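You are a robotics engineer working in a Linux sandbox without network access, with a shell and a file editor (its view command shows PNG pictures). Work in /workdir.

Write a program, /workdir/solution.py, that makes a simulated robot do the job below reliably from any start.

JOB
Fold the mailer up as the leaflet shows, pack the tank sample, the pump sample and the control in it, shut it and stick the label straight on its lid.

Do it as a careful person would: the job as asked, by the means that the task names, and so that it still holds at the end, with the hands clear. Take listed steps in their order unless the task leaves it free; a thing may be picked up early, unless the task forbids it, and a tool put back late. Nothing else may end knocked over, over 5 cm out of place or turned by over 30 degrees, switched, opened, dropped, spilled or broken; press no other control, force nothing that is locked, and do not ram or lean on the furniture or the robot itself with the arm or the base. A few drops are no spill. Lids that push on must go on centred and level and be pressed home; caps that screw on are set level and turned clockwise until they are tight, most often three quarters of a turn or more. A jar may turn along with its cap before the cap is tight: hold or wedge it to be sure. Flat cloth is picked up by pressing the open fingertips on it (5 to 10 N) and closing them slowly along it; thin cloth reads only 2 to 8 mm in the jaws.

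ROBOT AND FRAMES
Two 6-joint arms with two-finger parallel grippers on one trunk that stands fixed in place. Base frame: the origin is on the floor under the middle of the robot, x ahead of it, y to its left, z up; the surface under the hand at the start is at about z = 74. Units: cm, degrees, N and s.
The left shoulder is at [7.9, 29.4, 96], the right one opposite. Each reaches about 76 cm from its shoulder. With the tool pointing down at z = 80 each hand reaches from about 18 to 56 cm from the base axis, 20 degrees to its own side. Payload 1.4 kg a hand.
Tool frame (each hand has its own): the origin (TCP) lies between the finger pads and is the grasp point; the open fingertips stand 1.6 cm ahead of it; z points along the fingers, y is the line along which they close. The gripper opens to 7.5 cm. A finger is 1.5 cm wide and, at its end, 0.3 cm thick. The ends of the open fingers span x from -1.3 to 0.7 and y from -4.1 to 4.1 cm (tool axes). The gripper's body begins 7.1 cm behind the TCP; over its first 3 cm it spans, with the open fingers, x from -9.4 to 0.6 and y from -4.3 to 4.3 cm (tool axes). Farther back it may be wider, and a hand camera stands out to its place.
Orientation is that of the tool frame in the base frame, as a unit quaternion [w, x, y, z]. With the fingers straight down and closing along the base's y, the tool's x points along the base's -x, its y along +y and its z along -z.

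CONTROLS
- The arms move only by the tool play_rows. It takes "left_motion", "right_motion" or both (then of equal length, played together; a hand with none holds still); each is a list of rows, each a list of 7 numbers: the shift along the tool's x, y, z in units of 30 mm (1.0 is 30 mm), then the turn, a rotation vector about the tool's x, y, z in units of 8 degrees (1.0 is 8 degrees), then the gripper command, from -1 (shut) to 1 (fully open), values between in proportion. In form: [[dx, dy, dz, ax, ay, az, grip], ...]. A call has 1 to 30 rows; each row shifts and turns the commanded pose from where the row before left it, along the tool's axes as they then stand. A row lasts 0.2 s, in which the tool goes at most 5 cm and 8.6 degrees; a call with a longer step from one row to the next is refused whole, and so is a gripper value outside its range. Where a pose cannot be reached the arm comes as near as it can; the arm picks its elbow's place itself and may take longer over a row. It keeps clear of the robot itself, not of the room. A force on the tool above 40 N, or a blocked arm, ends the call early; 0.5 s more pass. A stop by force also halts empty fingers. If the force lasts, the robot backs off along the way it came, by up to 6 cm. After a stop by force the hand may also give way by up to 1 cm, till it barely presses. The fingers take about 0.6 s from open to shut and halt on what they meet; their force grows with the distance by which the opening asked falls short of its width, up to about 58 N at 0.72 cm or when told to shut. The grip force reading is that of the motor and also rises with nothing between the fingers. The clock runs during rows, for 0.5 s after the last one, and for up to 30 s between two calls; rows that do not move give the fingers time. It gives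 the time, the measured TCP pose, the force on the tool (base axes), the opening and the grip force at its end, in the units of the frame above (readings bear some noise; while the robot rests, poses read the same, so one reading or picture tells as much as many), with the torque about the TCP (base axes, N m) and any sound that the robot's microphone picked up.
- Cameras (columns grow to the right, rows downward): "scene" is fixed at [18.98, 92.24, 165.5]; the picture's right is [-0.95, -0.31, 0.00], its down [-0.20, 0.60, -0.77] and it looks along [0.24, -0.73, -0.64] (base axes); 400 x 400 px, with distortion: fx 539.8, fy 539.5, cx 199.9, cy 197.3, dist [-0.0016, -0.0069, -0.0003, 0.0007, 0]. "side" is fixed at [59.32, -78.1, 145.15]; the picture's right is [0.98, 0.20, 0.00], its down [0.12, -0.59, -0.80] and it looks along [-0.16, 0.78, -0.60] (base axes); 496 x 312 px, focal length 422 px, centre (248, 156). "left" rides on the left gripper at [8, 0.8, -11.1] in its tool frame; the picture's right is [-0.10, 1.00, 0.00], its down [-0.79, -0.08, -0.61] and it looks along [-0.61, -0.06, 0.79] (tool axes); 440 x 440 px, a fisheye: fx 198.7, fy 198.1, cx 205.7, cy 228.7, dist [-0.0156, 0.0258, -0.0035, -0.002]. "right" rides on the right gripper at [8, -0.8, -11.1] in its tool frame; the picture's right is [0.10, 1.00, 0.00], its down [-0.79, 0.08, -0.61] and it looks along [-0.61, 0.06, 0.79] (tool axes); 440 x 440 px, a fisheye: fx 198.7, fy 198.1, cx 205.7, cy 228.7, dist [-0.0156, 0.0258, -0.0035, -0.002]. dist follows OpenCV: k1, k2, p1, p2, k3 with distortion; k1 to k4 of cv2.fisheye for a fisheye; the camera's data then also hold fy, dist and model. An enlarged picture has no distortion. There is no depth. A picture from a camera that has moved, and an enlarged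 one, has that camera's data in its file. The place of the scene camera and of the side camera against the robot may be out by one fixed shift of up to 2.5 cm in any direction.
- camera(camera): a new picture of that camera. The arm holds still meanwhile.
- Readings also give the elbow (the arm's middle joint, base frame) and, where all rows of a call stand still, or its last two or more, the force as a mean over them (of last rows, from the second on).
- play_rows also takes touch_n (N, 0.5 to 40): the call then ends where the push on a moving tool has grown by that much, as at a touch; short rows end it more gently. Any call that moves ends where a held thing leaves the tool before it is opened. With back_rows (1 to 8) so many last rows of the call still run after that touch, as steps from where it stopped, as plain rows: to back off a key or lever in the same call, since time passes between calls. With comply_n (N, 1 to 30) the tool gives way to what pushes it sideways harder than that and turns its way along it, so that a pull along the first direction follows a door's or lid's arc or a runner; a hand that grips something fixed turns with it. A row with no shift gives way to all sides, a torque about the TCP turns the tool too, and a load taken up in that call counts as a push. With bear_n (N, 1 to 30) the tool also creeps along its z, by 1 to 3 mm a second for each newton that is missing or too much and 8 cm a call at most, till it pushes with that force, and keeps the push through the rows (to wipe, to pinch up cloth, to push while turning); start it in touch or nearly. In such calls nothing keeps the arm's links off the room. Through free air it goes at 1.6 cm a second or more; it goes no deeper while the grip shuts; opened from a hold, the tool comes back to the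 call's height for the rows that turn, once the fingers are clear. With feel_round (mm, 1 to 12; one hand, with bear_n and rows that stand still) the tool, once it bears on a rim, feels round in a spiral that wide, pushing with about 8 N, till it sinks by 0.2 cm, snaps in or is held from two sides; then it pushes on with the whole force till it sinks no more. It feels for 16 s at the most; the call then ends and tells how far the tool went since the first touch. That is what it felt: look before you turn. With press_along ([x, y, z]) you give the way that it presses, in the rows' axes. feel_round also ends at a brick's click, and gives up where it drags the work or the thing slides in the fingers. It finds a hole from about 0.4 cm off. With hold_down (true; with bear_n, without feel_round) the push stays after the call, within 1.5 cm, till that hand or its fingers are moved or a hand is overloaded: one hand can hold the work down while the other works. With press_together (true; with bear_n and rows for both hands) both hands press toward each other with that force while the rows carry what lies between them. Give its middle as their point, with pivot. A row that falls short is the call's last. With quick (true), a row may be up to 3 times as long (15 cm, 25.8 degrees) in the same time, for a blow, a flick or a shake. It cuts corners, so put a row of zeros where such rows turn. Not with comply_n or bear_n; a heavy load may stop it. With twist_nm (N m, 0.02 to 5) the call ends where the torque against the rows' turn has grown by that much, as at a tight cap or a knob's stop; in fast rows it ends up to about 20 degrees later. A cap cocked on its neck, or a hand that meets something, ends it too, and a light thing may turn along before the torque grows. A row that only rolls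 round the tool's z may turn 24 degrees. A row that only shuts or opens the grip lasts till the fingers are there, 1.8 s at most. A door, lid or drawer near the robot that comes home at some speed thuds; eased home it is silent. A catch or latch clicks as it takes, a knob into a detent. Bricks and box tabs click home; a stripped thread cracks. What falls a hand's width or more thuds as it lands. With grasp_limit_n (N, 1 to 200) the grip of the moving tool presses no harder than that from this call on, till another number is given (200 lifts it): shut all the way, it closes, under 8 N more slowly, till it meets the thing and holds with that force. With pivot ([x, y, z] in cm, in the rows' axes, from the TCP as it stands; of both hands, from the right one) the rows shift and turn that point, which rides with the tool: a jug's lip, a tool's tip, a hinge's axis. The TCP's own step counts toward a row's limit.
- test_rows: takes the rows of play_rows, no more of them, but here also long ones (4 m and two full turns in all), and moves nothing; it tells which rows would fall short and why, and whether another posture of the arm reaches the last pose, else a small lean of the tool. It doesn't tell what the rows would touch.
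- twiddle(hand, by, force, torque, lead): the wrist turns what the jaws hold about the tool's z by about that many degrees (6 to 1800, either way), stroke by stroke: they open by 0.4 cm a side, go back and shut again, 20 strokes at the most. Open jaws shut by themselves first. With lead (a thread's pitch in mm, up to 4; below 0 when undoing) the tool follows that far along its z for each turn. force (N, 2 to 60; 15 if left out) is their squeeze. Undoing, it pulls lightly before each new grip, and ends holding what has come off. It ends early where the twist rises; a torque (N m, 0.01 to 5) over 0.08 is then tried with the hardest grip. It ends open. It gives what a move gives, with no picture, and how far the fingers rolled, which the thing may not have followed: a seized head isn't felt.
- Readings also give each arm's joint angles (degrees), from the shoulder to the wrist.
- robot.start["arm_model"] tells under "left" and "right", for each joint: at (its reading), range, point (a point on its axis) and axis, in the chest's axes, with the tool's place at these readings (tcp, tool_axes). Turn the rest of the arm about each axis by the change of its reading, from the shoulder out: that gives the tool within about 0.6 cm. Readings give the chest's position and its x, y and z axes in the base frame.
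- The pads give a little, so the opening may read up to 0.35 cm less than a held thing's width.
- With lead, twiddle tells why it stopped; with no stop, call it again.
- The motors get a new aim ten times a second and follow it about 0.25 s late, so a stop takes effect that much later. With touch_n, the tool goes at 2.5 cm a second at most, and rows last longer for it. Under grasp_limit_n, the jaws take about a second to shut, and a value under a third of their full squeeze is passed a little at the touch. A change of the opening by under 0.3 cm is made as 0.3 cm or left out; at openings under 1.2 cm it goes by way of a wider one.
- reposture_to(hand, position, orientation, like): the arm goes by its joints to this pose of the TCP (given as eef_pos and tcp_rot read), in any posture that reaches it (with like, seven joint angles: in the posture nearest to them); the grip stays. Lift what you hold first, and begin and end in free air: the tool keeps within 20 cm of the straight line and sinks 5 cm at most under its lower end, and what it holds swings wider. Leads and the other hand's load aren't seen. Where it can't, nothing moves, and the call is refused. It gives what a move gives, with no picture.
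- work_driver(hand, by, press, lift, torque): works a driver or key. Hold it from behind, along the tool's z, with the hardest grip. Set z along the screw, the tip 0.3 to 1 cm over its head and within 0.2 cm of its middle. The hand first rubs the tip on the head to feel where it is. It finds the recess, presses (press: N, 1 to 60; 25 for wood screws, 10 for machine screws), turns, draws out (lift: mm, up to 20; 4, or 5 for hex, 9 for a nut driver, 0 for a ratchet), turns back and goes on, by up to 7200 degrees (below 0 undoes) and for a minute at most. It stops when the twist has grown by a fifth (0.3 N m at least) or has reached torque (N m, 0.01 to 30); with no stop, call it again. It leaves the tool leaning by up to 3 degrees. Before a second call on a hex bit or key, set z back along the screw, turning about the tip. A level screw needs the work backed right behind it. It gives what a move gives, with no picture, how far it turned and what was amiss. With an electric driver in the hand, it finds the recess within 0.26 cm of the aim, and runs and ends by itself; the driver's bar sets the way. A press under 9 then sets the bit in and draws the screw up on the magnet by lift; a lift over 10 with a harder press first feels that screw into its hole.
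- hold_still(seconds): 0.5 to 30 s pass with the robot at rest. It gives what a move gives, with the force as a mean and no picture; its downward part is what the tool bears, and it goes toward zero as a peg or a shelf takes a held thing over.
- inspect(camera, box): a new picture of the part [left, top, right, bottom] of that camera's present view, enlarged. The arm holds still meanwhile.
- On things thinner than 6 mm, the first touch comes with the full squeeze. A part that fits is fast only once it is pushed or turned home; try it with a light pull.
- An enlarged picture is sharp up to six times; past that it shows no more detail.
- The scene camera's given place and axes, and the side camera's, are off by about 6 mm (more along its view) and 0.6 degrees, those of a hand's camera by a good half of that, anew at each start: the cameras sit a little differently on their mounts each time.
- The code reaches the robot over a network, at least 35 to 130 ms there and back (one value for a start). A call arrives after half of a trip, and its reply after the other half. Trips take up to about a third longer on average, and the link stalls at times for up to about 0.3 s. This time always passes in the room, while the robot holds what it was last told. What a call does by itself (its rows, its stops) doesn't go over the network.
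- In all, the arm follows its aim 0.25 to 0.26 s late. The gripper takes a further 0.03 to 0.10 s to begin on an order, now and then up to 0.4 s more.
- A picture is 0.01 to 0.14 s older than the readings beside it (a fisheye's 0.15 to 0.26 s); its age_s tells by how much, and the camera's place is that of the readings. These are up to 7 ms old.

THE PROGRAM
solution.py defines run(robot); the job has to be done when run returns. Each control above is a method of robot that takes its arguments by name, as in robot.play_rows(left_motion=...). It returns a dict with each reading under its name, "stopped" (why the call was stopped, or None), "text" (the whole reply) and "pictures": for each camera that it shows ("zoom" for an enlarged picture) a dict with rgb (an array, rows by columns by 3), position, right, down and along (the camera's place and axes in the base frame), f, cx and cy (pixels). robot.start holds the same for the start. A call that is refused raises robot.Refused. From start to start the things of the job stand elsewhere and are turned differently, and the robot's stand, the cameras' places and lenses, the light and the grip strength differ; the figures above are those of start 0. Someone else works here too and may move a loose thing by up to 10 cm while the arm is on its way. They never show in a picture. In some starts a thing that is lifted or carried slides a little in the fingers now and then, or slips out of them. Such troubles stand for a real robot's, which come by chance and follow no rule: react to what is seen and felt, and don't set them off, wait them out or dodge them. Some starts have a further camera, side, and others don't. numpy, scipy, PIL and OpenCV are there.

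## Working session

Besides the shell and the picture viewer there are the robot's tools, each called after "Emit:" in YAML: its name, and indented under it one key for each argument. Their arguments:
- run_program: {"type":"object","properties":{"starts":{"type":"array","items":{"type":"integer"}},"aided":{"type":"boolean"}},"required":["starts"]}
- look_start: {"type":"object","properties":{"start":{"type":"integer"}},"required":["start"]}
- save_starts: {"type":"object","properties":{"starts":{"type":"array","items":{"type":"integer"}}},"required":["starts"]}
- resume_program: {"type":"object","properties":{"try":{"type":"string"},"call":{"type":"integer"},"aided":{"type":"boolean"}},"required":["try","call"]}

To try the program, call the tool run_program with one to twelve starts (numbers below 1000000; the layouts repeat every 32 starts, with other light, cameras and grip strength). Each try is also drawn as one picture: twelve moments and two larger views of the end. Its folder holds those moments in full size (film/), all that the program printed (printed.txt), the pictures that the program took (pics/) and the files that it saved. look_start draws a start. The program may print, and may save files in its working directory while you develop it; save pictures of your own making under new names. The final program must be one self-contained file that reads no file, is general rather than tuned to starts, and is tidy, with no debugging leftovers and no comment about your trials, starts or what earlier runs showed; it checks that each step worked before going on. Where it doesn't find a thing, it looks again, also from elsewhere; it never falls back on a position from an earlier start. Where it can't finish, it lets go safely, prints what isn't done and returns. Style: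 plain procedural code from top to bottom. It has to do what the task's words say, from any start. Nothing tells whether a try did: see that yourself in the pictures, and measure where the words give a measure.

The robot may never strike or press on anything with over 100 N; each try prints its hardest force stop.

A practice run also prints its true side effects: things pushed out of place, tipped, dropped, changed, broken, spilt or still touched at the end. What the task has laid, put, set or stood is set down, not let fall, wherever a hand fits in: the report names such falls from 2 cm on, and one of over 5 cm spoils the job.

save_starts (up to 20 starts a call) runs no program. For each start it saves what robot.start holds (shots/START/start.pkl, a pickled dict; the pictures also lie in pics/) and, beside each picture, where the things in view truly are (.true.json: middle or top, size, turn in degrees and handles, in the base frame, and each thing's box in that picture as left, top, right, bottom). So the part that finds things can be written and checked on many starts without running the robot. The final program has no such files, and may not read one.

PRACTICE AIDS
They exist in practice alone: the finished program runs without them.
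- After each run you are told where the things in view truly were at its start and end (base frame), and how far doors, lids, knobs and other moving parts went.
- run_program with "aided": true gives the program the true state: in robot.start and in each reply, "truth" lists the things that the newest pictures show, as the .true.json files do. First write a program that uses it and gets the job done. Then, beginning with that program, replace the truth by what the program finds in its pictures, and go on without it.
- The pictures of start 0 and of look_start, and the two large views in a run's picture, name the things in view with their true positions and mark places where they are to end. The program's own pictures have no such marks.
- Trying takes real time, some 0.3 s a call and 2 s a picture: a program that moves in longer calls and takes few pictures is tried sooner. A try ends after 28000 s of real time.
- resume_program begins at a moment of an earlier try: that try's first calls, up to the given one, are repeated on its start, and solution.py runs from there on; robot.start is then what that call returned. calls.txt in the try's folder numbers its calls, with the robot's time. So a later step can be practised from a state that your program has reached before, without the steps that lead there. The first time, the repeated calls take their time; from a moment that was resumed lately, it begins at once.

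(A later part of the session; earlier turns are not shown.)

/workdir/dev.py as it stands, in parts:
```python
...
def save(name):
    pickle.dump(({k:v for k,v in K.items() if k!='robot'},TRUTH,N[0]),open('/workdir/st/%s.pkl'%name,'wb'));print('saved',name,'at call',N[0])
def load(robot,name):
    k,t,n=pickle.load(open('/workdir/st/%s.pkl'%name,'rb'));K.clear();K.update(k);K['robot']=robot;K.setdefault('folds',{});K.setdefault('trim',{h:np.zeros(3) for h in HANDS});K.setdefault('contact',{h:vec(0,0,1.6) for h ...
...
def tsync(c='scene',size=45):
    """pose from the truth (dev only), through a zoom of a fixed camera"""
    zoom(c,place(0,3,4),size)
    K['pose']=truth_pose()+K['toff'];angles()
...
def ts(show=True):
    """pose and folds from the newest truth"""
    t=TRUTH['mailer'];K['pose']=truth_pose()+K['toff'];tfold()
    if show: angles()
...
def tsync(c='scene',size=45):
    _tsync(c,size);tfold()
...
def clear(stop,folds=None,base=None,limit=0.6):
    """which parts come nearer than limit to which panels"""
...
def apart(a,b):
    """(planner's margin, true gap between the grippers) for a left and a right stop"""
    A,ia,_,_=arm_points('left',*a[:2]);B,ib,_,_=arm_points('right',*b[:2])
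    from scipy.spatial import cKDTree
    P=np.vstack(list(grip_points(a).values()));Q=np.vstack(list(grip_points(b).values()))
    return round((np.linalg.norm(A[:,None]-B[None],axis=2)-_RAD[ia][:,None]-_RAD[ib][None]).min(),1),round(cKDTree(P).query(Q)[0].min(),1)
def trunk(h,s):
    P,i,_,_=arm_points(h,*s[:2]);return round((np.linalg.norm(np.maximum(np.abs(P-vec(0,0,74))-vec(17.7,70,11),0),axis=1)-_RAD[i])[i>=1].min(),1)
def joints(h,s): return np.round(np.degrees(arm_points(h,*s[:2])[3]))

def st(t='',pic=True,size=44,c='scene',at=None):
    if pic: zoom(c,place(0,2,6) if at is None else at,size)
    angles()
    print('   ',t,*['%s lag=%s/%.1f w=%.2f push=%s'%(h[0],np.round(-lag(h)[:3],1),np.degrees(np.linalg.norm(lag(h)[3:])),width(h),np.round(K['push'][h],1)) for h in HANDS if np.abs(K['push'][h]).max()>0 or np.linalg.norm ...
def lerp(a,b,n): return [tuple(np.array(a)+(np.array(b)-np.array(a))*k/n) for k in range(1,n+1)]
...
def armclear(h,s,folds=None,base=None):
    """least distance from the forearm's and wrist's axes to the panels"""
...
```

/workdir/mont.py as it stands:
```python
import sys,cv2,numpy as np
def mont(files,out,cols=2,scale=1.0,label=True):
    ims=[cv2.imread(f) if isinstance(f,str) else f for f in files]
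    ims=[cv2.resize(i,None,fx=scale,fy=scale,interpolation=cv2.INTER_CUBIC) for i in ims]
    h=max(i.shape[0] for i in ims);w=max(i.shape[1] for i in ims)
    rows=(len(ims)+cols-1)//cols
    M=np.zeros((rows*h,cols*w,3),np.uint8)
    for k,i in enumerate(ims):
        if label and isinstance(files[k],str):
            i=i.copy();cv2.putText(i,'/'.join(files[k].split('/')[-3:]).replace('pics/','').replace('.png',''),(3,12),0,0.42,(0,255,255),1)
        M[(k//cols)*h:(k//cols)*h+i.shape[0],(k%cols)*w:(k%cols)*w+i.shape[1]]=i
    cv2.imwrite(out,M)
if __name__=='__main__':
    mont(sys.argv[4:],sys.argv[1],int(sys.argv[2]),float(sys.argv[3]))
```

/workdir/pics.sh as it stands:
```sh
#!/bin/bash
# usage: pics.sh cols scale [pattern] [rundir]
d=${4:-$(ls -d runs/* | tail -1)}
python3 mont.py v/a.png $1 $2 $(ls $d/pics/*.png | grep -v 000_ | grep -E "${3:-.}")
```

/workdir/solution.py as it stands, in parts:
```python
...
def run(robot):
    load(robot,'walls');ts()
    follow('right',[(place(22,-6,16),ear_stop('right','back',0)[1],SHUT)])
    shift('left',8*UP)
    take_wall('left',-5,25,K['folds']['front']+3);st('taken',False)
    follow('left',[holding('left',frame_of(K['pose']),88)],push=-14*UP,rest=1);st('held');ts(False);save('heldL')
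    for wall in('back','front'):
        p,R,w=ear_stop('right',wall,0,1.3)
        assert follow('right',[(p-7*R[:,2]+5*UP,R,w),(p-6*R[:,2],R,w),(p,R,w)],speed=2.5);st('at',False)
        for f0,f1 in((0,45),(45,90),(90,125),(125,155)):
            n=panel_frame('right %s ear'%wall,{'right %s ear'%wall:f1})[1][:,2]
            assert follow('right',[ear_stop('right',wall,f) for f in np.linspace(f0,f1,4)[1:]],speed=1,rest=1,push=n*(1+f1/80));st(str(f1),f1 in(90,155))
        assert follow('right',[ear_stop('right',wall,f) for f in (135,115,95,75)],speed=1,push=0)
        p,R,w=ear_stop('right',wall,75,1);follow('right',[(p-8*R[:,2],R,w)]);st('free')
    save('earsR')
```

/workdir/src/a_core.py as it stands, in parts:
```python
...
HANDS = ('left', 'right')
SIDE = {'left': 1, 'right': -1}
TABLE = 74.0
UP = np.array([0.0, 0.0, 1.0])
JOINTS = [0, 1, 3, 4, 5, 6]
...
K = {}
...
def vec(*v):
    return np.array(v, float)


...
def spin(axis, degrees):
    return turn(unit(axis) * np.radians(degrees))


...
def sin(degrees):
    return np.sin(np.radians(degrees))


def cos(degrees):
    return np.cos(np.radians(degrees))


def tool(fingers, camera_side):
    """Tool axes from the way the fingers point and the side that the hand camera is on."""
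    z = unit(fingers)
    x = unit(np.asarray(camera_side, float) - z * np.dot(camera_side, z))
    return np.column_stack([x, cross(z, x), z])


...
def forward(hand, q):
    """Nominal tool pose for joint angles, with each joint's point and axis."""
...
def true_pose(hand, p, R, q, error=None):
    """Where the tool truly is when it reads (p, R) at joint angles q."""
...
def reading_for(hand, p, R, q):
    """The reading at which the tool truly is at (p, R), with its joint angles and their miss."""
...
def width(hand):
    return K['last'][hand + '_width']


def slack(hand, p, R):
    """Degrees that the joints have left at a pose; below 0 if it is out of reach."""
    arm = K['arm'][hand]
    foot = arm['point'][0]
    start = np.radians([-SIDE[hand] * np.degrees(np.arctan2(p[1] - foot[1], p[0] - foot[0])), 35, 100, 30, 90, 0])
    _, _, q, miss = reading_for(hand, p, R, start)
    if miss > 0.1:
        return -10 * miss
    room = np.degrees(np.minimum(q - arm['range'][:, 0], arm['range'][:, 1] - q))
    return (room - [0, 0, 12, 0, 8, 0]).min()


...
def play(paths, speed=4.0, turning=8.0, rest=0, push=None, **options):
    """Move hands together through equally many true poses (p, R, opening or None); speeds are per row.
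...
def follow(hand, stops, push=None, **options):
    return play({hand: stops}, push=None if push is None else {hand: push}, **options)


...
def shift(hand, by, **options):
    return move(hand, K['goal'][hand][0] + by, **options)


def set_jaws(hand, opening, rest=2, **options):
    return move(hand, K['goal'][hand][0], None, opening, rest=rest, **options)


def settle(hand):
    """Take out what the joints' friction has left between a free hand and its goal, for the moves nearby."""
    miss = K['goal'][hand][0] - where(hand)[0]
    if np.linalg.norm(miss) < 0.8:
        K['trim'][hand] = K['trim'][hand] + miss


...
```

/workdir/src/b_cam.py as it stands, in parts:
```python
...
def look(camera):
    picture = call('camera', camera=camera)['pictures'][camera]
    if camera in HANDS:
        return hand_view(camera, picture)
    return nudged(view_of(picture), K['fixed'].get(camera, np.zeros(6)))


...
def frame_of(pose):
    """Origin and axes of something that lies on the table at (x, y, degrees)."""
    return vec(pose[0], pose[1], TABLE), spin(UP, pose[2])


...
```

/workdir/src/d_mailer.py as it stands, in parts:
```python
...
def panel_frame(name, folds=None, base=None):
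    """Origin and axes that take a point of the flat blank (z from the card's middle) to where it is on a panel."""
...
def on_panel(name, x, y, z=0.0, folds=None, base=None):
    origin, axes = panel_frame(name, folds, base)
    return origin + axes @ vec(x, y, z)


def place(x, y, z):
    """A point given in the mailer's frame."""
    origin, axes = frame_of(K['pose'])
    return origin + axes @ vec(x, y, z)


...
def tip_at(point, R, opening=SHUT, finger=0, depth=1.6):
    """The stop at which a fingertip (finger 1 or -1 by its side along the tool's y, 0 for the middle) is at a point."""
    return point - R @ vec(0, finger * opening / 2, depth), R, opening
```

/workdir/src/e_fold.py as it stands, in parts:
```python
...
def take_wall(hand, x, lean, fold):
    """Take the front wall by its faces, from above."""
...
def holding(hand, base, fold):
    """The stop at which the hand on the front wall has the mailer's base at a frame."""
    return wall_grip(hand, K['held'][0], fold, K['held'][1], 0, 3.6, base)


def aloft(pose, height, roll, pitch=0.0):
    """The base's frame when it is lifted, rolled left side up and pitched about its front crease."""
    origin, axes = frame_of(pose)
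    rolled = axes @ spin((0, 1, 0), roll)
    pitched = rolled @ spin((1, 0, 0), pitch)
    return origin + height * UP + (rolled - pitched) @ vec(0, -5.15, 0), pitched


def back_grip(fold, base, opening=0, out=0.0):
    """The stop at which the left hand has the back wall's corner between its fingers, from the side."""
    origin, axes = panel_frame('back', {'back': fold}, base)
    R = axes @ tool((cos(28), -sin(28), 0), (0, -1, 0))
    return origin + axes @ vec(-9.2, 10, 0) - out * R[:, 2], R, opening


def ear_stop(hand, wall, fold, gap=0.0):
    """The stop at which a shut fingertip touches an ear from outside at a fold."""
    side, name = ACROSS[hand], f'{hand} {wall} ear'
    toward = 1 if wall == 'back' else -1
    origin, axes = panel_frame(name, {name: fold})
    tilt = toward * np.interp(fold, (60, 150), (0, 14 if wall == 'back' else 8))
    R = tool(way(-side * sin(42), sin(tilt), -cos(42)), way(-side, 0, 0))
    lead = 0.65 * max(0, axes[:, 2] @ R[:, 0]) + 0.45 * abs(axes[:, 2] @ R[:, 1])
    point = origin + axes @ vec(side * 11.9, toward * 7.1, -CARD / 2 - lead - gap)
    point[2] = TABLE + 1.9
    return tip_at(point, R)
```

View /workdir/v/a.png

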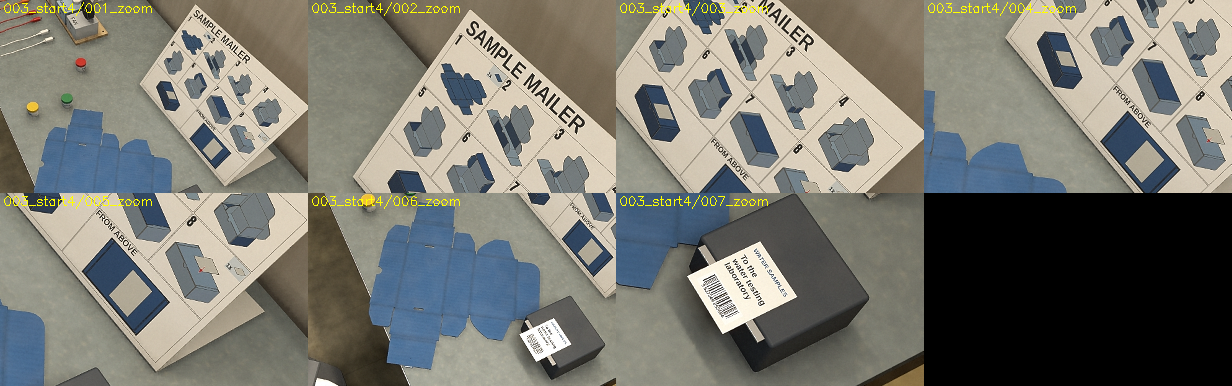

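```bash
cd /workdir; python3 - <<'E'
import re
s=open('src/a_core.py').read()
s=s.replace('''def slack(hand, p, R):
    """Degrees that the joints have left at a pose; below 0 if it is out of reach."""
    arm = K['arm'][hand]
    foot = arm['point'][0]
    start = np.radians([-SIDE[hand] * np.degrees(np.arctan2(p[1] - foot[1], p[0] - foot[0])), 35, 100, 30, 90, 0])
    _, _, q, miss = reading_for(hand, p, R, start)
    if miss > 0.1:
        return -10 * miss
    room = np.degrees(np.minimum(q - arm['range'][:, 0], arm['range'][:, 1] - q))
''','''def posture(hand, p, R):
    """Joint angles at which the tool truly is at a pose, and by how much they miss it."""
    foot = K['arm'][hand]['point'][0]
    start = np.radians([-SIDE[hand] * np.degrees(np.arctan2(p[1] - foot[1], p[0] - foot[0])), 35, 100, 30, 90, 0])
    return reading_for(hand, p, R, start)[2:]


def slack(hand, p, R):
    """Degrees that the joints have left at a pose; below 0 if it is out of reach."""
    q, miss = posture(hand, p, R)
    if miss > 0.1:
        return -10 * miss
    limits = K['arm'][hand]['range']
    room = np.degrees(np.minimum(q - limits[:, 0], limits[:, 1] - q))
''')
s=s.replace('''def settle(hand):''','''def by_joints(hand, stop):
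    """Stops that lead to a stop with all joints turning evenly."""
    a, (b, _) = K['command'][hand][2], posture(hand, *stop[:2])
    postures = np.linspace(a, b, int(np.abs(b - a).max() / 0.15) + 2)[1:-1]
    return [(*true_pose(hand, *forward(hand, q)[:2], q), stop[2]) for q in postures] + [stop]


def settle(hand):''')
open('src/a_core.py','w').write(s)
s=open('src/e_fold.py').read()
i=s.index('def ear_stop')
s=s[:i]+'''def side_tool(hand, lean, tilt=21.0, base=None):
    """Tool axes with the jaws closing across the mailer, the hand leaning out to its own side and toward the front."""
    axes = frame_of(K['pose'])[1] if base is None else base[1]
    return axes @ tool((-ACROSS[hand] * sin(lean) * cos(tilt), sin(tilt), -cos(lean) * cos(tilt)), (0, -1, 0))


def ear_stop(hand, wall, fold, gap=0.0):
    """The stop at which a shut fingertip touches an ear from outside at a fold."""
    name, toward = f'{hand} {wall} ear', 1 if wall == 'back' else -1
    origin, axes = panel_frame(name, {name: fold})
    R = side_tool(hand, 45, np.interp(fold, (30, 120), (10, 28) if wall == 'back' else (30, 8)))
    point = origin + axes @ vec(ACROSS[hand] * 12.0, toward * 7.4, -CARD / 2 - 0.6 * abs(axes[:, 2] @ R[:, 0]) - 0.2 - gap)
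    return tip_at(point, R)


def chain_stop(hand, outer, over, a, b, lean=None, base=None):
    """The stop at which the fingertips lie on the outer and the inner side wall, a and b from the top strip."""
    side = ACROSS[hand]
    folds = {hand + ' outer': outer, hand + ' top': over / 2, hand + ' inner': over / 2}
    upper = on_panel(hand + ' inner', side * (15.24 + a), 0, -CARD / 2, folds, base)
    lower = on_panel(hand + ' outer', side * (14.6 - b), 0, -CARD / 2, folds, base)
    chord = (upper - lower) @ (frame_of(K['pose'])[1] if base is None else base[1])
    R = side_tool(hand, np.degrees(np.arctan2(chord[2], -side * chord[0])) if lean is None else lean, base=base)
    opening = np.linalg.norm(chord)
    return tip_at(upper, R, opening, 1 if R[:, 1] @ (upper - lower) > 0 else -1)
'''
open('src/e_fold.py','w').write(s)
E
cat > planC.py <<'E'
from dev import *
load(None,'walls');ts();K['folds']['front']=88;K['held']=(-5,15);K['pose']=vec(41,0,-90)
a=holding('left',frame_of(K['pose']),88);print(slack('left',*a[:2]),joints('left',a))
def rep(t,s,f,a=a,base=None): print(t,'%.0f'%slack('right',*s[:2]),joints('right',s),apart(a,s),trunk('right',s),armclear('right',s,f,base),clear(s,f,base,limit=0.7))
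for wall in('back','front'):
  for f,g in((0,1.2),(0,0),(45,0),(90,0),(110,0),(130,0)):
    rep('%s %d'%(wall,f),ear_stop('right',wall,f,g),{'right %s ear'%wall:f})
K['folds'].update({'right front ear':90,'right back ear':90})
for o,v,A,B in((60,73,4,1),(70,90,3.8,2),(80,110,3.8,3),(90,130,3.8,3.5),(90,155,3.8,3.8),(90,180,4,4)):
    s=chain_stop('right',o,v,A,B);print('  lean',np.degrees(np.arctan2(s[1][1,2],-s[1][2,2])),'w',s[2])
    rep('%d %d'%(o,v),s,{'right outer':o,'right top':v/2,'right inner':v/2})
E
python3 planC.py
```

```text
   T#87 [42.3, -1.2, 74.2] -87.0 0 ~Rwalltop=1 Rinner=1 ~front=71 ~Rbackear=1 back=68 Lbackear=-1 Lwalltop=2 ~Rlidwing=1 Llidwing=-1
58.112690584766526 [39 37 103 30 79 -52]
back 0 38 [7 50 95 9 48 19] (np.float64(18.3), np.float64(14.7)) 20.7 (9.8, 'right wing') ['fp-right back ear 0.2', 'fm-right back ear 0.5']
back 0 38 [7 48 99 8 48 19] (np.float64(17.4), np.float64(14.1)) 19.5 (9.9, 'right wing') ['fp-right back ear 0.0', 'fm-right back ear 0.0']
back 45 39 [8 41 112 -2 49 23] (np.float64(15.1), np.float64(12.5)) 16.4 (10.7, 'right wing') ['fp-right back ear 0.0', 'fm-right back ear 0.2']
back 90 37 [14 34 126 -24 56 35] (np.float64(11.9), np.float64(9.2)) 13.4 (11.4, 'right wing') ['fp-right back ear 0.0', 'fm-right back ear 0.2']
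back 110 33 [16 34 130 -32 61 40] (np.float64(10.7), np.float64(7.7)) 12.8 (11.5, 'right wing') ['fp-right back ear 0.1', 'fm-right back ear 0.2']
back 130 33 [18 35 130 -36 63 42] (np.float64(9.6), np.float64(6.6)) 12.9 (11.0, 'right wing') ['fp-right back ear 0.1', 'fm-right back ear 0.2']
front 0 3 [15 28 160 -58 62 40] (np.float64(13.5), np.float64(12.2)) 2.1 (13.3, 'right front ear') []
front 0 6 [14 28 157 -56 61 39] (np.float64(13.3), np.float64(12.0)) 3.3 (12.8, 'right front ear') ['fp-right front ear 0.0', 'fm-right front ear 0.0']
front 45 16 [13 29 147 -42 58 36] (np.float64(12.8), np.float64(11.6)) 6.8 (13.3, 'right front ear') ['fp-right front ear 0.1', 'fm-right front ear 0.2']
front 90 32 [14 33 131 -20 53 32] (np.float64(11.1), np.float64(9.5)) 10.0 (13.1, 'right wing') ['fp-right front ear 0.0', 'fm-right front ear 0.2']
front 110 39 [15 35 124 -12 51 30] (np.float64(10.4), np.float64(8.6)) 10.9 (11.4, 'right wing') ['fp-right front ear 0.0', 'fm-right front ear 0.2']
front 130 41 [17 37 122 -9 51 30] (np.float64(9.6), np.float64(7.6)) 11.0 (10.6, 'right wing') ['fp-right front ear 0.0', 'fm-right front ear 0.2']
  lean 63.25276136542963 w 5.156352383524294
60 73 26 [6 35 137 -44 38 44] (np.float64(10.9), np.float64(7.8)) 10.5 (14.5, 'right inner') ['fp-right inner 0.0', 'fm-right outer 0.0', 'fm-right top 0.6']
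  lean 50.58928188994956 w 5.1142633631349605
70 90 29 [13 29 134 -29 51 38] (np.float64(9.5), np.float64(7.0)) 10.7 (13.7, 'right inner') ['fp-right inner 0.0', 'fm-right outer 0.0']
  lean 37.203381579476684 w 4.830721299354183
80 110 34 [20 27 129 -16 66 35] (np.float64(8.9), np.float64(5.2)) 10.8 (12.9, 'right wing') ['fp-right inner 0.0', 'fm-right front ear 0.7', 'fm-right outer 0.0']
  lean 21.10850648631296 w 4.006242576671027
90 130 43 [28 28 120 -2 82 34] (np.float64(5.2), np.float64(3.5)) 10.9 (12.4, 'right back ear') ['fp-right inner 0.0', 'fm-right front ear 0.2', 'fm-right back ear 0.6', 'fm-right outer 0.0']
  lean 12.50000000000034 w 2.5778298680655642
90 155 47 [30 30 116 4 90 33] (np.float64(3.0), np.float64(3.2)) 10.9 (12.0, 'right back ear') ['fp-right inner 0.0', 'fm-right front ear 0.3', 'fm-right back ear 0.5', 'fm-right outer 0.0']
  lean 1.3467311720030597e-15 w 0.9399999999999995
90 180 54 [35 34 109 15 101 33] (np.float64(-0.6), np.float64(1.8)) 10.8 (11.7, 'right back ear') ['fp-right front ear 0.3', 'fp-right back ear 0.5', 'fp-right outer 0.6', 'fp-right top 0.1', 'fp-right inner 0.0', 'fm-right front ear 0.3', 'fm-right back ear 0.5', 'fm-right outer 0.0', 'fm-right top 0.1', 'fm-right inner 0.6']
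```

```bash
cd /workdir; cat >> dev.py <<'E'
def stepB(y=0):
    f0=K['folds']['front']
    take_wall('right',5,20,f0+8)
    def both(x,y,yaw,tau,f,b,roll,H,w=0,out=0):
        base=aloft(vec(x,y,yaw),H,roll,f-tau);return holding('right',base,f),back_grip(b,base,w,out)
    def go(steps,**o):
        S=[both(*s) for s in steps];ok=play({'right':[s[0] for s in S],'left':[s[1] for s in S]},**o);assert ok
    F=(38,y,-62,68,68,0,25,5.5)
    assert follow('right',[both(*K['pose'],68,68,0,r,13*sin(r))[0] for r in (0,8,16,25)]+[both(*F)[0]],speed=2,turning=5,rest=1)
    settle('right');shift('right',0);K['pose']=vec(40,y,-80);st('rolled')
    a=both(*F,5,7)[1]
    assert follow('left',[(a[0]+10*UP,a[1],5),a])
    go([(*F,5,0)],speed=2)
    go([(*F,0,0)],rest=2);st('clamped',False)
    assert width('left')>0.1
    P1=(39,y,-75,95,139,12,14,4);P2=(41,y,-90,85,85,55,6,1.4);P3=(41,y,-90,80,80,76,0,0)
    go(lerp(F,P1,6),speed=2,turning=6,rest=1);st('p1',False)
    go(lerp(P1,P2,4)+lerp(P2,P3,2),speed=2,turning=6,rest=1);st('p3',False)
    p,R,_=both(*P3)[0]
    follow('right',[(p,R,3),(p-6*R[:,2],R,3),(p-12*R[:,2]+vec(0,-10,3),R,3)])
    base=lambda x:frame_of(vec(x,y,-90))
    assert follow('left',[back_grip(b,base(x)) for b,x in((100,42),(120,43),(132,44),(142,44))],push=-5*UP,turning=6,rest=1);st('over',False)
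    assert follow('left',[back_grip(b,base(x)) for b,x in((120,43),(100,42),(77,41))],push=0,turning=6,rest=1)
    follow('left',[back_grip(77,base(41),4),back_grip(77,base(41),4,9)]);st('done')
def sweep(hand):
    for wall in('back','front'):
        p,R,w=ear_stop(hand,wall,0,1.3)
        assert follow(hand,[(p-6*R[:,2]+5*UP,R,w),(p-5*R[:,2],R,w),(p,R,w)],speed=2.5)
        for f0,f1 in((0,70),(70,135)):
            nm='%s %s ear'%(hand,wall);n=panel_frame(nm,{nm:f1})[1][:,2]
            assert follow(hand,[ear_stop(hand,wall,f) for f in np.linspace(f0,f1,5)[1:]],speed=1,rest=1,push=n*(1+f1/80));st(str(f1),f1>100)
        assert follow(hand,[ear_stop(hand,wall,f) for f in (115,95,75,55)],speed=1,push=0)
        p,R,w=ear_stop(hand,wall,55,1);follow(hand,[(p-5*R[:,2],R,w)]);st('free',False)
E
cat > solution.py <<'E'
import sys; sys.path.insert(0,'/workdir')
from dev import *
def run(robot):
    load(robot,'pried');tsync()
    stepB(-3);ts(False);save('walls')
    follow('right',by_joints('right',(place(20,0,14),side_tool('right',45),SHUT)))
    shift('left',8*UP)
    take_wall('left',-5,22,K['folds']['front']+3);st('taken',False)
    follow('left',[holding('left',frame_of(K['pose']),88)],push=-12*UP,rest=1);st('held');ts(False);save('heldL')
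    sweep('right');st('ears');save('earsR')
E
```

```text
(no output)
```

Emit:
resume_program:
  try: "030_start29"
  call: 58
  aided: true

```text
start 29: the program ran to its end; ended at 156 s after 37 calls; force stops 0; side effects: lab box front is still touched; picture: runs/041_start29/film.png
truly, at the start (base frame, cm): mailer middle [39.6, -6.9, 74.1], turned -90.0 degrees; tank sample middle [58.1, 24.5, 75.7], turned -67.0 degrees; mailer inside top [40.0, -6.9, 74.3], turned -90.0 degrees; pump sample middle [47.1, 17.0, 75.7], turned -46.0 degrees; control middle [58.3, 9.7, 75.7], turned 124.0 degrees; label middle [48.1, -35.8, 81.5], turned -74.0 degrees; mailer right outer wall middle [39.6, -18.6, 74.1], turned to -0.0 degrees (shut 90.0, open 0.0); mailer right front ear middle [31.7, -17.6, 74.1], turned to -0.0 degrees (shut 90.0, open 0.0); mailer right wall top middle [39.6, -21.9, 74.1], turned to -0.0 degrees (shut 90.0, open 0.0); red lead middle [38.4, 56.0, 74.2]; mailer right inner wall middle [39.6, -25.0, 74.1], turned to -0.0 degrees (shut 90.0, open 0.0); white lead middle [38.4, 44.0, 74.2]; mailer front wall middle [31.6, -6.9, 74.1], turned to 0.0 degrees (shut 90.0, open 0.0); mailer right back ear middle [47.5, -17.6, 74.1], turned to 0.0 degrees (shut 90.0, open 0.0); mailer back wall middle [47.7, -6.9, 74.1], turned to -0.0 degrees (shut 90.0, open 0.0); red plug middle [50.4, 53.8, 74.6], turned -90.0 degrees
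truly, at the end (base frame, cm): mailer middle [42.2, -4.1, 74.2], turned -87.0 degrees; tank sample middle [58.1, 24.5, 75.7], turned -67.0 degrees; mailer inside top [42.6, -4.1, 74.3], turned -87.0 degrees; pump sample middle [50.0, 17.8, 75.7], turned -44.0 degrees; control middle [58.3, 9.7, 75.7], turned 124.0 degrees; label middle [48.1, -35.8, 81.5], turned -74.0 degrees; mailer front wall middle [36.9, -4.4, 77.0], turned to 87.2 degrees (shut 90.0, open 0.0); mailer left front ear middle [36.2, 6.3, 76.9], turned to -1.0 degrees (shut 90.0, open 0.0); mailer right front ear middle [39.6, -13.4, 77.0], turned to 74.6 degrees (shut 90.0, open 0.0); mailer right wall top middle [43.1, -19.1, 74.2], turned to 1.1 degrees (shut 90.0, open 0.0); mailer right inner wall middle [43.3, -22.2, 74.4], turned to 1.2 degrees (shut 90.0, open 0.0); mailer left outer wall middle [41.5, 7.6, 74.2], turned to 0.9 degrees (shut 90.0, open 0.0); mailer right outer wall middle [42.9, -15.8, 74.2], turned to 0.5 degrees (shut 90.0, open 0.0); mailer right back ear middle [47.8, -13.2, 77.6], turned to 66.3 degrees (shut 90.0, open 0.0); mailer back wall middle [49.0, -3.7, 76.5], turned to 54.9 degrees (shut 90.0, open 0.0); mailer left back ear middle [48.3, 7.0, 76.4], turned to -1.2 degrees (shut 90.0, open 0.0)
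truly, parts that move: mailer right outer wall turns from 90 (shut) to 0 (open) degrees: -0 at the start, -0 to 2.7 on the way, 0.5 at the end; mailer right front ear turns from 90 (shut) to 0 (open) degrees: -0 at the start, -3.5 to 144.3 on the way, 74.6 at the end; mailer right wall top turns from 90 (shut) to 0 (open) degrees: -0 at the start, -0.1 to 12.1 on the way, 1.1 at the end; mailer right inner wall turns from 90 (shut) to 0 (open) degrees: -0 at the start, -0 to 8.8 on the way, 1.2 at the end; mailer front wall turns from 90 (shut) to 0 (open) degrees: 0 at the start, 0 to 137 on the way, 87.2 at the end; mailer right back ear turns from 90 (shut) to 0 (open) degrees: 0 at the start, -1 to 129.5 on the way, 66.3 at the end; mailer back wall turns from 90 (shut) to 0 (open) degrees: -0 at the start, -0.6 to 136.5 on the way, 54.9 at the end; mailer left front ear turns from 90 (shut) to 0 (open) degrees: 0 at the start, -1 to 0 on the way, -1 at the end
-0.2]/0.5 w=3.00 push=[0 0 0 0 0 0]
   T#75 [42.1, -4.1, 74.1] -87.0 0 ~Rwalltop=2 Rinner=1 ~front=71 ~Rbackear=1 back=67 Lfrontear=-1 Lbackear=-1 ~Rlidwing=1
    done l lag=[0 0 -0.1]/0.4 w=4.03 push=[0 0 0 0 0 0] r lag=[-0.2 0 -0.2]/0.5 w=3.00 push=[0 0 0 0 0 0]
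saved walls at call 75
   T#80 [42.2, -4.1, 74.2] -87.0 0 Rwalltop=1 Rinner=1 front=73 ~Rbackear=-1 back=66 Lfrontear=-1 Lbackear=-1 Rlidwing=1
    taken l lag=[0.1 -0.2 0.1]/0.7 w=0.23 push=[0 0 0 0 0 0] r lag=[-0.1 0.1 0]/0.1 w=0.00 push=[0 0 0 0 0 0]
   T#82 [42.2, -4.1, 74.1] -87.0 0 Rwalltop=1 Rinner=1 front=87 ~Rbackear=-1 back=65 Lfrontear=-1 Lbackear=-1 Rlidwing=1
    held l lag=[0 -0.1 -0.1]/0.6 w=0.23 push=[0 0 -12 0 0 0] r lag=[-0.1 0.1 0]/0.1 w=0.00 push=[0 0 0 0 0 0]
saved heldL at call 82
   T#84 [42.1, -4.1, 74.4] -87.0 3 Rwalltop=1 Rinner=1 front=90 Rbackear=65 back=70 Lfrontear=-1 ~Lbackear=-1 Rlidwing=1
    70 l lag=[0 -0.1 -0.1]/0.5 w=0.23 push=[0 0 -12 0 0 0] r lag=[0.1 0.2 -0.2]/0.5 w=0.00 push=[-0.7 1.7 0.3 0 0 0]
   T#86 [42.2, -4.1, 74.1] -87.0 0 Rwalltop=1 ~Rinner=1 front=87 Rbackear=130 back=55 Lfrontear=-1 ~Lbackear=-1 Rlidwing=1
    135 l lag=[0 -0.1 -0.1]/0.5 w=0.23 push=[0 0 -12 0 0 0] r lag=[0.2 0.2 0.3]/0.7 w=0.00 push=[1.6 2 -0.8 0 0 0]
   T#88 [42.2, -4.1, 74.2] -87.0 0 Rwalltop=1 Rinner=1 front=87 Rbackear=66 back=55 Lfrontear=-1 ~Lbackear=-1 Rlidwing=1
    free l lag=[0 -0.1 -0.1]/0.5 w=0.23 push=[0 0 -12 0 0 0] r lag=[-0.3 0.1 -0.3]/0.6 w=0.00 push=[0 0 0 0 0 0]
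   T#90 [42.2, -4.1, 74.2] -87.0 0 Rfrontear=70 Rwalltop=1 Rinner=1 front=87 Rbackear=66 back=55 Lfrontear=-1 Lbackear=-1 ~Rlidwing=1
    70 l lag=[0 -0.1 -0.1]/0.5 w=0.23 push=[0 0 -12 0 0 0] r lag=[0 0.1 0.1]/0.4 w=0.00 push=[0.6 1.8 0 0 0 0]
   T#92 [42.2, -4.1, 74.2] -87.0 0 Rfrontear=144 Rwalltop=1 Rinner=1 front=87 Rbackear=66 back=55 Lfrontear=-1 Lbackear=-1 ~Rlidwing=1
    135 l lag=[0 -0.1 -0.1]/0.5 w=0.23 push=[0 0 -12 0 0 0] r lag=[-0.6 0.3 -0.2]/1.0 w=0.00 push=[-2 1.8 -0.1 0 0 0]
   T#94 [42.2, -4.1, 74.2] -87.0 0 Rfrontear=75 Rwalltop=1 Rinner=1 front=87 Rbackear=66 back=55 Lfrontear=-1 Lbackear=-1 ~Rlidwing=1
    free l lag=[0.1 -0.1 -0.1]/0.5 w=0.23 push=[0 0 -12 0 0 0] r lag=[0.1 0.1 -0.1]/0.2 w=0.00 push=[0 0 0 0 0 0]
   T#95 [42.2, -4.1, 74.2] -87.0 0 Rfrontear=75 Rwalltop=1 Rinner=1 front=87 Rbackear=66 back=55 Lfrontear=-1 Lbackear=-1 ~Rlidwing=1
    ears l lag=[0.1 -0.1 -0.1]/0.5 w=0.23 push=[0 0 -12 0 0 0] r lag=[0.1 0.1 -0.1]/0.2 w=0.00 push=[0 0 0 0 0 0]
saved earsR at call 95
```

```bash
cd /workdir; ./pics.sh 4 0.7 zoom
```

```text
(no output)
```

View /workdir/v/a.png

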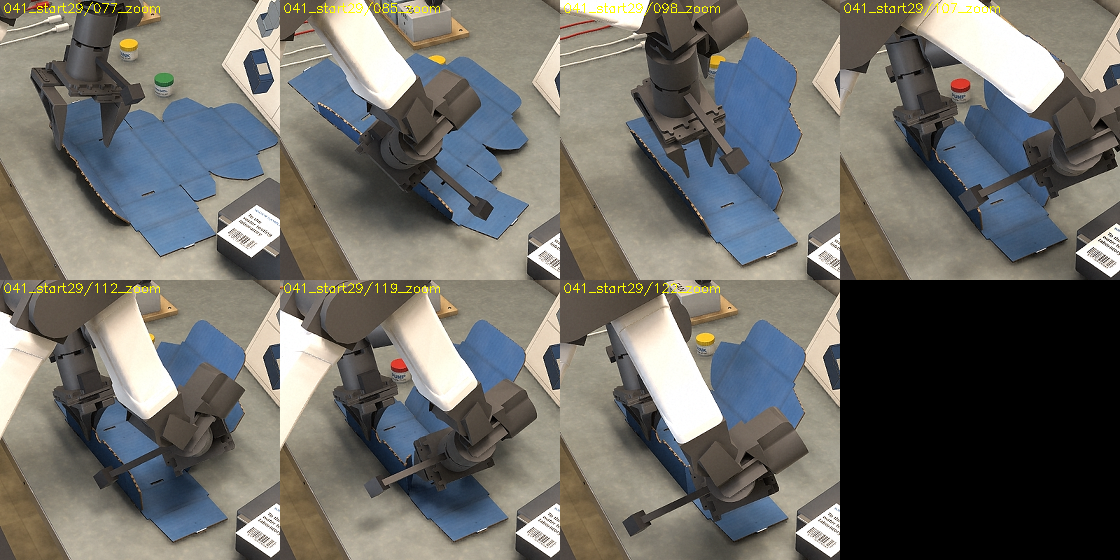

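```bash
cd /workdir; python3 - <<'E'
s=open('src/e_fold.py').read()
i=s.index('def chain_stop')
s=s[:i]+'''def rolled(hand, degrees):
    """The base's frame with the hand's side lifted about the crease on the other side."""
    origin, axes = frame_of(K['pose'])
    edge, lifted = vec(-8.79 * ACROSS[hand], 0, 0), axes @ spin((0, -ACROSS[hand], 0), degrees)
    return origin + (axes - lifted) @ edge, lifted


def side_stop(hand, roll, outer, over, a, b, lean=None, opening=None, gap=0.0):
    """The stop at which the fingertips lie on the inner and the outer side wall, a and b from the strip between them."""
    side, base = ACROSS[hand], rolled(hand, roll)
    folds = {hand + ' outer': outer, hand + ' top': over / 2, hand + ' inner': over / 2}
    upper = on_panel(hand + ' inner', side * (15.24 + a), 0, -CARD / 2 - gap, folds, base)
    chord = (upper - on_panel(hand + ' outer', side * (14.6 - b), 0, -CARD / 2, folds, base)) @ base[1]
    lean = np.degrees(np.arctan2(chord[2], -side * chord[0])) if lean is None else lean
    R = side_tool(hand, lean, base=base)
    finger = 1 if R[:, 1] @ base[1] @ vec(-side * cos(lean), 0, sin(lean)) > 0 else -1
    return tip_at(upper, R, np.linalg.norm(chord) if opening is None else opening, finger)
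'''
open('src/e_fold.py','w').write(s)
E
cat > solution.py <<'E'
import sys; sys.path.insert(0,'/workdir')
from dev import *
def run(robot):
    load(robot,'earsR');look('right');ts()
    h,o='right','left'
    def hold(r): return holding(o,rolled(h,r),88)
    def go(steps,**k):
        assert play({h:[side_stop(h,*s) for s in steps],o:[hold(s[0]) for s in steps]},**k)
    p,R,w=side_stop(h,18,0,0,7.5,0,68,SHUT,1.6)
    follow(h,[(p+7*UP,R,w)])
    follow(o,[hold(r) for r in(6,12,18)],push=-4*UP,turning=5,rest=1);look(h);st('rolled',False)
    follow(h,[(p,R,w),side_stop(h,18,0,0,3.2,0,68,SHUT,2.0)],speed=2);look(h);st('under',False)
    A=(18,0,0,3.2,0,68,SHUT,2.0);B=(16,24,20,3.2,0,66,1.5,0.2);C=(8,43,40,3.3,0,64,4.5,0.2);D=(0,55,60,3.5,0,63,5.2,0.2)
    go(lerp(A,B,3),speed=1.5);look(h);st('B',False)
    go(lerp(B,C,3)+lerp(C,D,3),speed=1.5);look(h);st('D',False)
    shift(o,0,push=-14*UP)
    prev=(0,62,75,3.8,1.3)
    for nx in((0,70,90,3.8,2),(0,80,110,3.8,3),(0,90,130,3.8,3.5),(0,90,155,3.8,3.8),(0,90,180,4,4)):
        go(lerp(prev,nx,2),speed=1,turning=4,rest=1);look(h);st(str(nx),False);prev=nx
    save('preclick')
    set_jaws(h,0);look(h);st('shut',True)
    set_jaws(h,3);look(h);st('open',False)
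E
```

```text
(no output)
```

Emit:
resume_program:
  try: "041_start29"
  call: 95
  aided: true

```text
start 29: the program ran to its end; ended at 180 s after 26 calls; force stops 0; side effects: lab box front is still touched; lab box right front ear is still touched; picture: runs/042_start29/film.png
truly, at the start (base frame, cm): mailer middle [39.6, -6.9, 74.1], turned -90.0 degrees; tank sample middle [58.1, 24.5, 75.7], turned -67.0 degrees; mailer inside top [40.0, -6.9, 74.3], turned -90.0 degrees; pump sample middle [47.1, 17.0, 75.7], turned -46.0 degrees; control middle [58.3, 9.7, 75.7], turned 124.0 degrees; label middle [48.1, -35.8, 81.5], turned -74.0 degrees; mailer right outer wall middle [39.6, -18.6, 74.1], turned to -0.0 degrees (shut 90.0, open 0.0); mailer right front ear middle [31.7, -17.6, 74.1], turned to -0.0 degrees (shut 90.0, open 0.0); mailer right wall top middle [39.6, -21.9, 74.1], turned to -0.0 degrees (shut 90.0, open 0.0); red lead middle [38.4, 56.0, 74.2]; mailer right inner wall middle [39.6, -25.0, 74.1], turned to -0.0 degrees (shut 90.0, open 0.0); white lead middle [38.4, 44.0, 74.2]; mailer front wall middle [31.6, -6.9, 74.1], turned to 0.0 degrees (shut 90.0, open 0.0); mailer right back ear middle [47.5, -17.6, 74.1], turned to 0.0 degrees (shut 90.0, open 0.0); mailer back wall middle [47.7, -6.9, 74.1], turned to -0.0 degrees (shut 90.0, open 0.0); red plug middle [50.4, 53.8, 74.6], turned -90.0 degrees
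truly, at the end (base frame, cm): mailer middle [42.9, -4.7, 74.1], turned -87.0 degrees; tank sample middle [58.1, 24.5, 75.7], turned -67.0 degrees; mailer inside top [43.3, -4.7, 74.3], turned -87.0 degrees; pump sample middle [50.0, 17.8, 75.7], turned -44.0 degrees; control middle [58.3, 9.7, 75.7], turned 124.0 degrees; label middle [48.1, -35.8, 81.5], turned -74.0 degrees; mailer right front ear middle [40.4, -13.8, 77.0], turned to 77.8 degrees (shut 90.0, open 0.0); mailer front wall middle [37.6, -5.0, 77.0], turned to 87.6 degrees (shut 90.0, open 0.0); mailer right outer wall middle [43.6, -16.4, 74.2], turned to 0.9 degrees (shut 90.0, open 0.0); mailer left front ear middle [36.9, 5.7, 76.9], turned to -0.7 degrees (shut 90.0, open 0.0); mailer right back ear middle [48.5, -13.8, 77.6], turned to 66.3 degrees (shut 90.0, open 0.0); mailer right wall top middle [43.8, -19.7, 74.3], turned to 0.6 degrees (shut 90.0, open 0.0); mailer left outer wall middle [42.2, 7.0, 74.2], turned to 0.9 degrees (shut 90.0, open 0.0); mailer right inner wall middle [44.0, -22.8, 74.4], turned to 0.8 degrees (shut 90.0, open 0.0); mailer back wall middle [49.7, -4.3, 76.5], turned to 55.1 degrees (shut 90.0, open 0.0); mailer left wall top middle [42.0, 10.3, 74.3], turned to 1.2 degrees (shut 90.0, open 0.0)
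truly, parts that move: mailer right outer wall turns from 90 (shut) to 0 (open) degrees: -0 at the start, -0.6 to 3.8 on the way, 0.9 at the end; mailer right front ear turns from 90 (shut) to 0 (open) degrees: -0 at the start, -3.5 to 144.3 on the way, 77.8 at the end; mailer right wall top turns from 90 (shut) to 0 (open) degrees: -0 at the start, -0.1 to 12.1 on the way, 0.6 at the end; mailer right inner wall turns from 90 (shut) to 0 (open) degrees: -0 at the start, -0 to 8.8 on the way, 0.8 at the end; mailer front wall turns from 90 (shut) to 0 (open) degrees: 0 at the start, 0 to 137 on the way, 87.6 at the end; mailer right back ear turns from 90 (shut) to 0 (open) degrees: 0 at the start, -1 to 129.5 on the way, 66.3 at the end; mailer back wall turns from 90 (shut) to 0 (open) degrees: -0 at the start, -0.6 to 136.5 on the way, 55.1 at the end; mailer left front ear turns from 90 (shut) to 0 (open) degrees: 0 at the start, -1 to 0 on the way, -0.7 at the end
Rwalltop=1 Rinner=1 front=87 ~Rbackear=66 back=55 Louter=3 Lbackear=-1 ~Rlidwing=1
    rolled l lag=[0.1 -0.7 0.3]/1.1 w=0.23 push=[0 0 -4 0 0 0] r lag=[-0.2 0 -0.2]/0.4 w=0.00 push=[0 0 0 0 0 0]
   T#101 [42.2, -3.9, 76.4] -87.0 10 Rfrontear=75 Rwalltop=1 Rinner=1 front=87 Rbackear=66 back=55 Louter=3 Lbackear=-1 ~Rlidwing=1
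    under l lag=[0.1 -0.7 0.3]/1.0 w=0.23 push=[0 0 -4 0 0 0] r lag=[0 0 0.1]/0.4 w=0.00 push=[0 0 0 0 0 0]
   T#103 [42.2, -3.2, 75.8] -86.0 8 Rfrontear=75 front=88 Rbackear=66 back=55 Louter=3 Lbackear=-1 ~Rlidwing=1
    B l lag=[0.1 0 0]/0.6 w=0.23 push=[0 0 -4 0 0 0] r lag=[-0.1 0 -0.2]/0.1 w=1.49 push=[0 0 0 0 0 0]
   T#105 [42.9, -4.7, 74.7] -87.0 4 Router=4 Rfrontear=75 front=87 Rbackear=66 back=55 ~Lbackear=-1 Rlidwing=1
    D l lag=[0.7 -1.1 0.7]/3.9 w=0.23 push=[0 0 -4 0 0 0] r lag=[0.1 0.1 0]/0.4 w=5.21 push=[0 0 0 0 0 0]
   T#108 [42.9, -4.7, 74.1] -86.0 0 Rfrontear=77 front=88 Rbackear=66 back=55 ~Lbackear=-1 Rlidwing=1
    (0, 70, 90, 3.8, 2) l lag=[0.5 -0.8 -0.2]/2.8 w=0.23 push=[0 0 -14 0 0 0] r lag=[-0.2 -0.1 -0.3]/0.7 w=5.21 push=[0 0 0 0 0 0]
   T#110 [42.9, -4.7, 74.1] -86.0 0 Rfrontear=87 front=88 Rbackear=66 back=55 ~Lbackear=-1 Rlidwing=1
    (0, 80, 110, 3.8, 3) l lag=[0.5 -0.8 -0.2]/2.8 w=0.23 push=[0 0 -14 0 0 0] r lag=[-0.2 -0.1 -0.3]/0.3 w=4.92 push=[0 0 0 0 0 0]
   T#112 [42.9, -4.7, 74.1] -86.0 0 Rfrontear=94 front=88 Rbackear=66 back=55 Lbackear=-1 ~Rlidwing=1
    (0, 90, 130, 3.8, 3.5) l lag=[0.5 -0.8 -0.2]/2.8 w=0.23 push=[0 0 -14 0 0 0] r lag=[-0.2 -0.1 -0.2]/0.5 w=4.03 push=[0 0 0 0 0 0]
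   T#114 [42.9, -4.7, 74.1] -86.0 0 Rfrontear=94 front=88 Rbackear=66 back=55 Lbackear=-1 ~Rlidwing=1
    (0, 90, 155, 3.8, 3.8) l lag=[0.5 -0.8 -0.2]/2.8 w=0.23 push=[0 0 -14 0 0 0] r lag=[0 0 0]/0.4 w=2.64 push=[0 0 0 0 0 0]
   T#116 [42.9, -4.7, 74.1] -86.0 0 Rfrontear=96 front=88 Rbackear=66 back=55 Lbackear=-1 ~Rlidwing=1
    (0, 90, 180, 4, 4) l lag=[0.5 -0.8 -0.2]/2.8 w=0.23 push=[0 0 -14 0 0 0] r lag=[0 -0.1 0]/0.3 w=0.86 push=[0 0 0 0 0 0]
saved preclick at call 116
   T#119 [42.9, -4.7, 74.2] -86.0 0 Rfrontear=90 front=88 Rbackear=66 back=55 ~Lbackear=-1 Lwalltop=1 ~Rlidwing=1
    shut l lag=[0.5 -0.8 -0.2]/2.7 w=0.23 push=[0 0 -14 0 0 0] r lag=[0.1 -0.5 0]/1.3 w=0.23 push=[0 0 0 0 0 0]
   T#121 [42.9, -4.7, 74.1] -87.0 0 Rfrontear=78 front=88 Rbackear=66 back=55 ~Lbackear=-1 Lwalltop=1 ~Rlidwing=1
    open l lag=[0.5 -0.8 -0.2]/2.6 w=0.23 push=[0 0 -14 0 0 0] r lag=[0 -0.3 0]/0.6 w=3.04 push=[0 0 0 0 0 0]
```

```bash
cd /workdir; python3 - <<'E'
s=open('src/e_fold.py').read()
s=s.replace('''    """The base's frame with the hand's side lifted about the crease on the other side."""
    origin, axes = frame_of(K['pose'])
    edge, lifted = vec(-8.79 * ACROSS[hand], 0, 0), axes''','''    """The base's frame with the hand's side lifted. The other side rests on its wall, or on the ends of its ears."""
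    origin, axes = frame_of(K['pose'])
    reach = 8.94 if K['folds'].get(OTHER[hand] + ' outer', 0) > 45 else 13.5
    edge, lifted = vec(-reach * ACROSS[hand], 0, 0), axes''')
open('src/e_fold.py','w').write(s)
s=open('src/a_core.py').read()
s=s.replace("SIDE = {'left': 1, 'right': -1}\n","SIDE = {'left': 1, 'right': -1}\nOTHER = {'left': 'right', 'right': 'left'}\n")
open('src/a_core.py','w').write(s)
s=open('solution.py').read()
s=s.replace('(h,18,','(h,15,').replace('(6,12,18)','(5,10,15)').replace('A=(18','A=(15').replace('B=(16','B=(12').replace('C=(8','C=(6').replace('push=-4*UP','push=-1*UP').replace(',68,',',65,').replace(',66,',',64,')
s=s.replace("look(h);st('under',False)","look(h);st('under',False);assert TRUTH['mailer']['tilt']>11")
s=s.replace("st('D',False)","st('D',False);assert TRUTH['mailer right outer wall']['now']>15")
open('solution.py','w').write(s)
E
```

```text
(no output)
```

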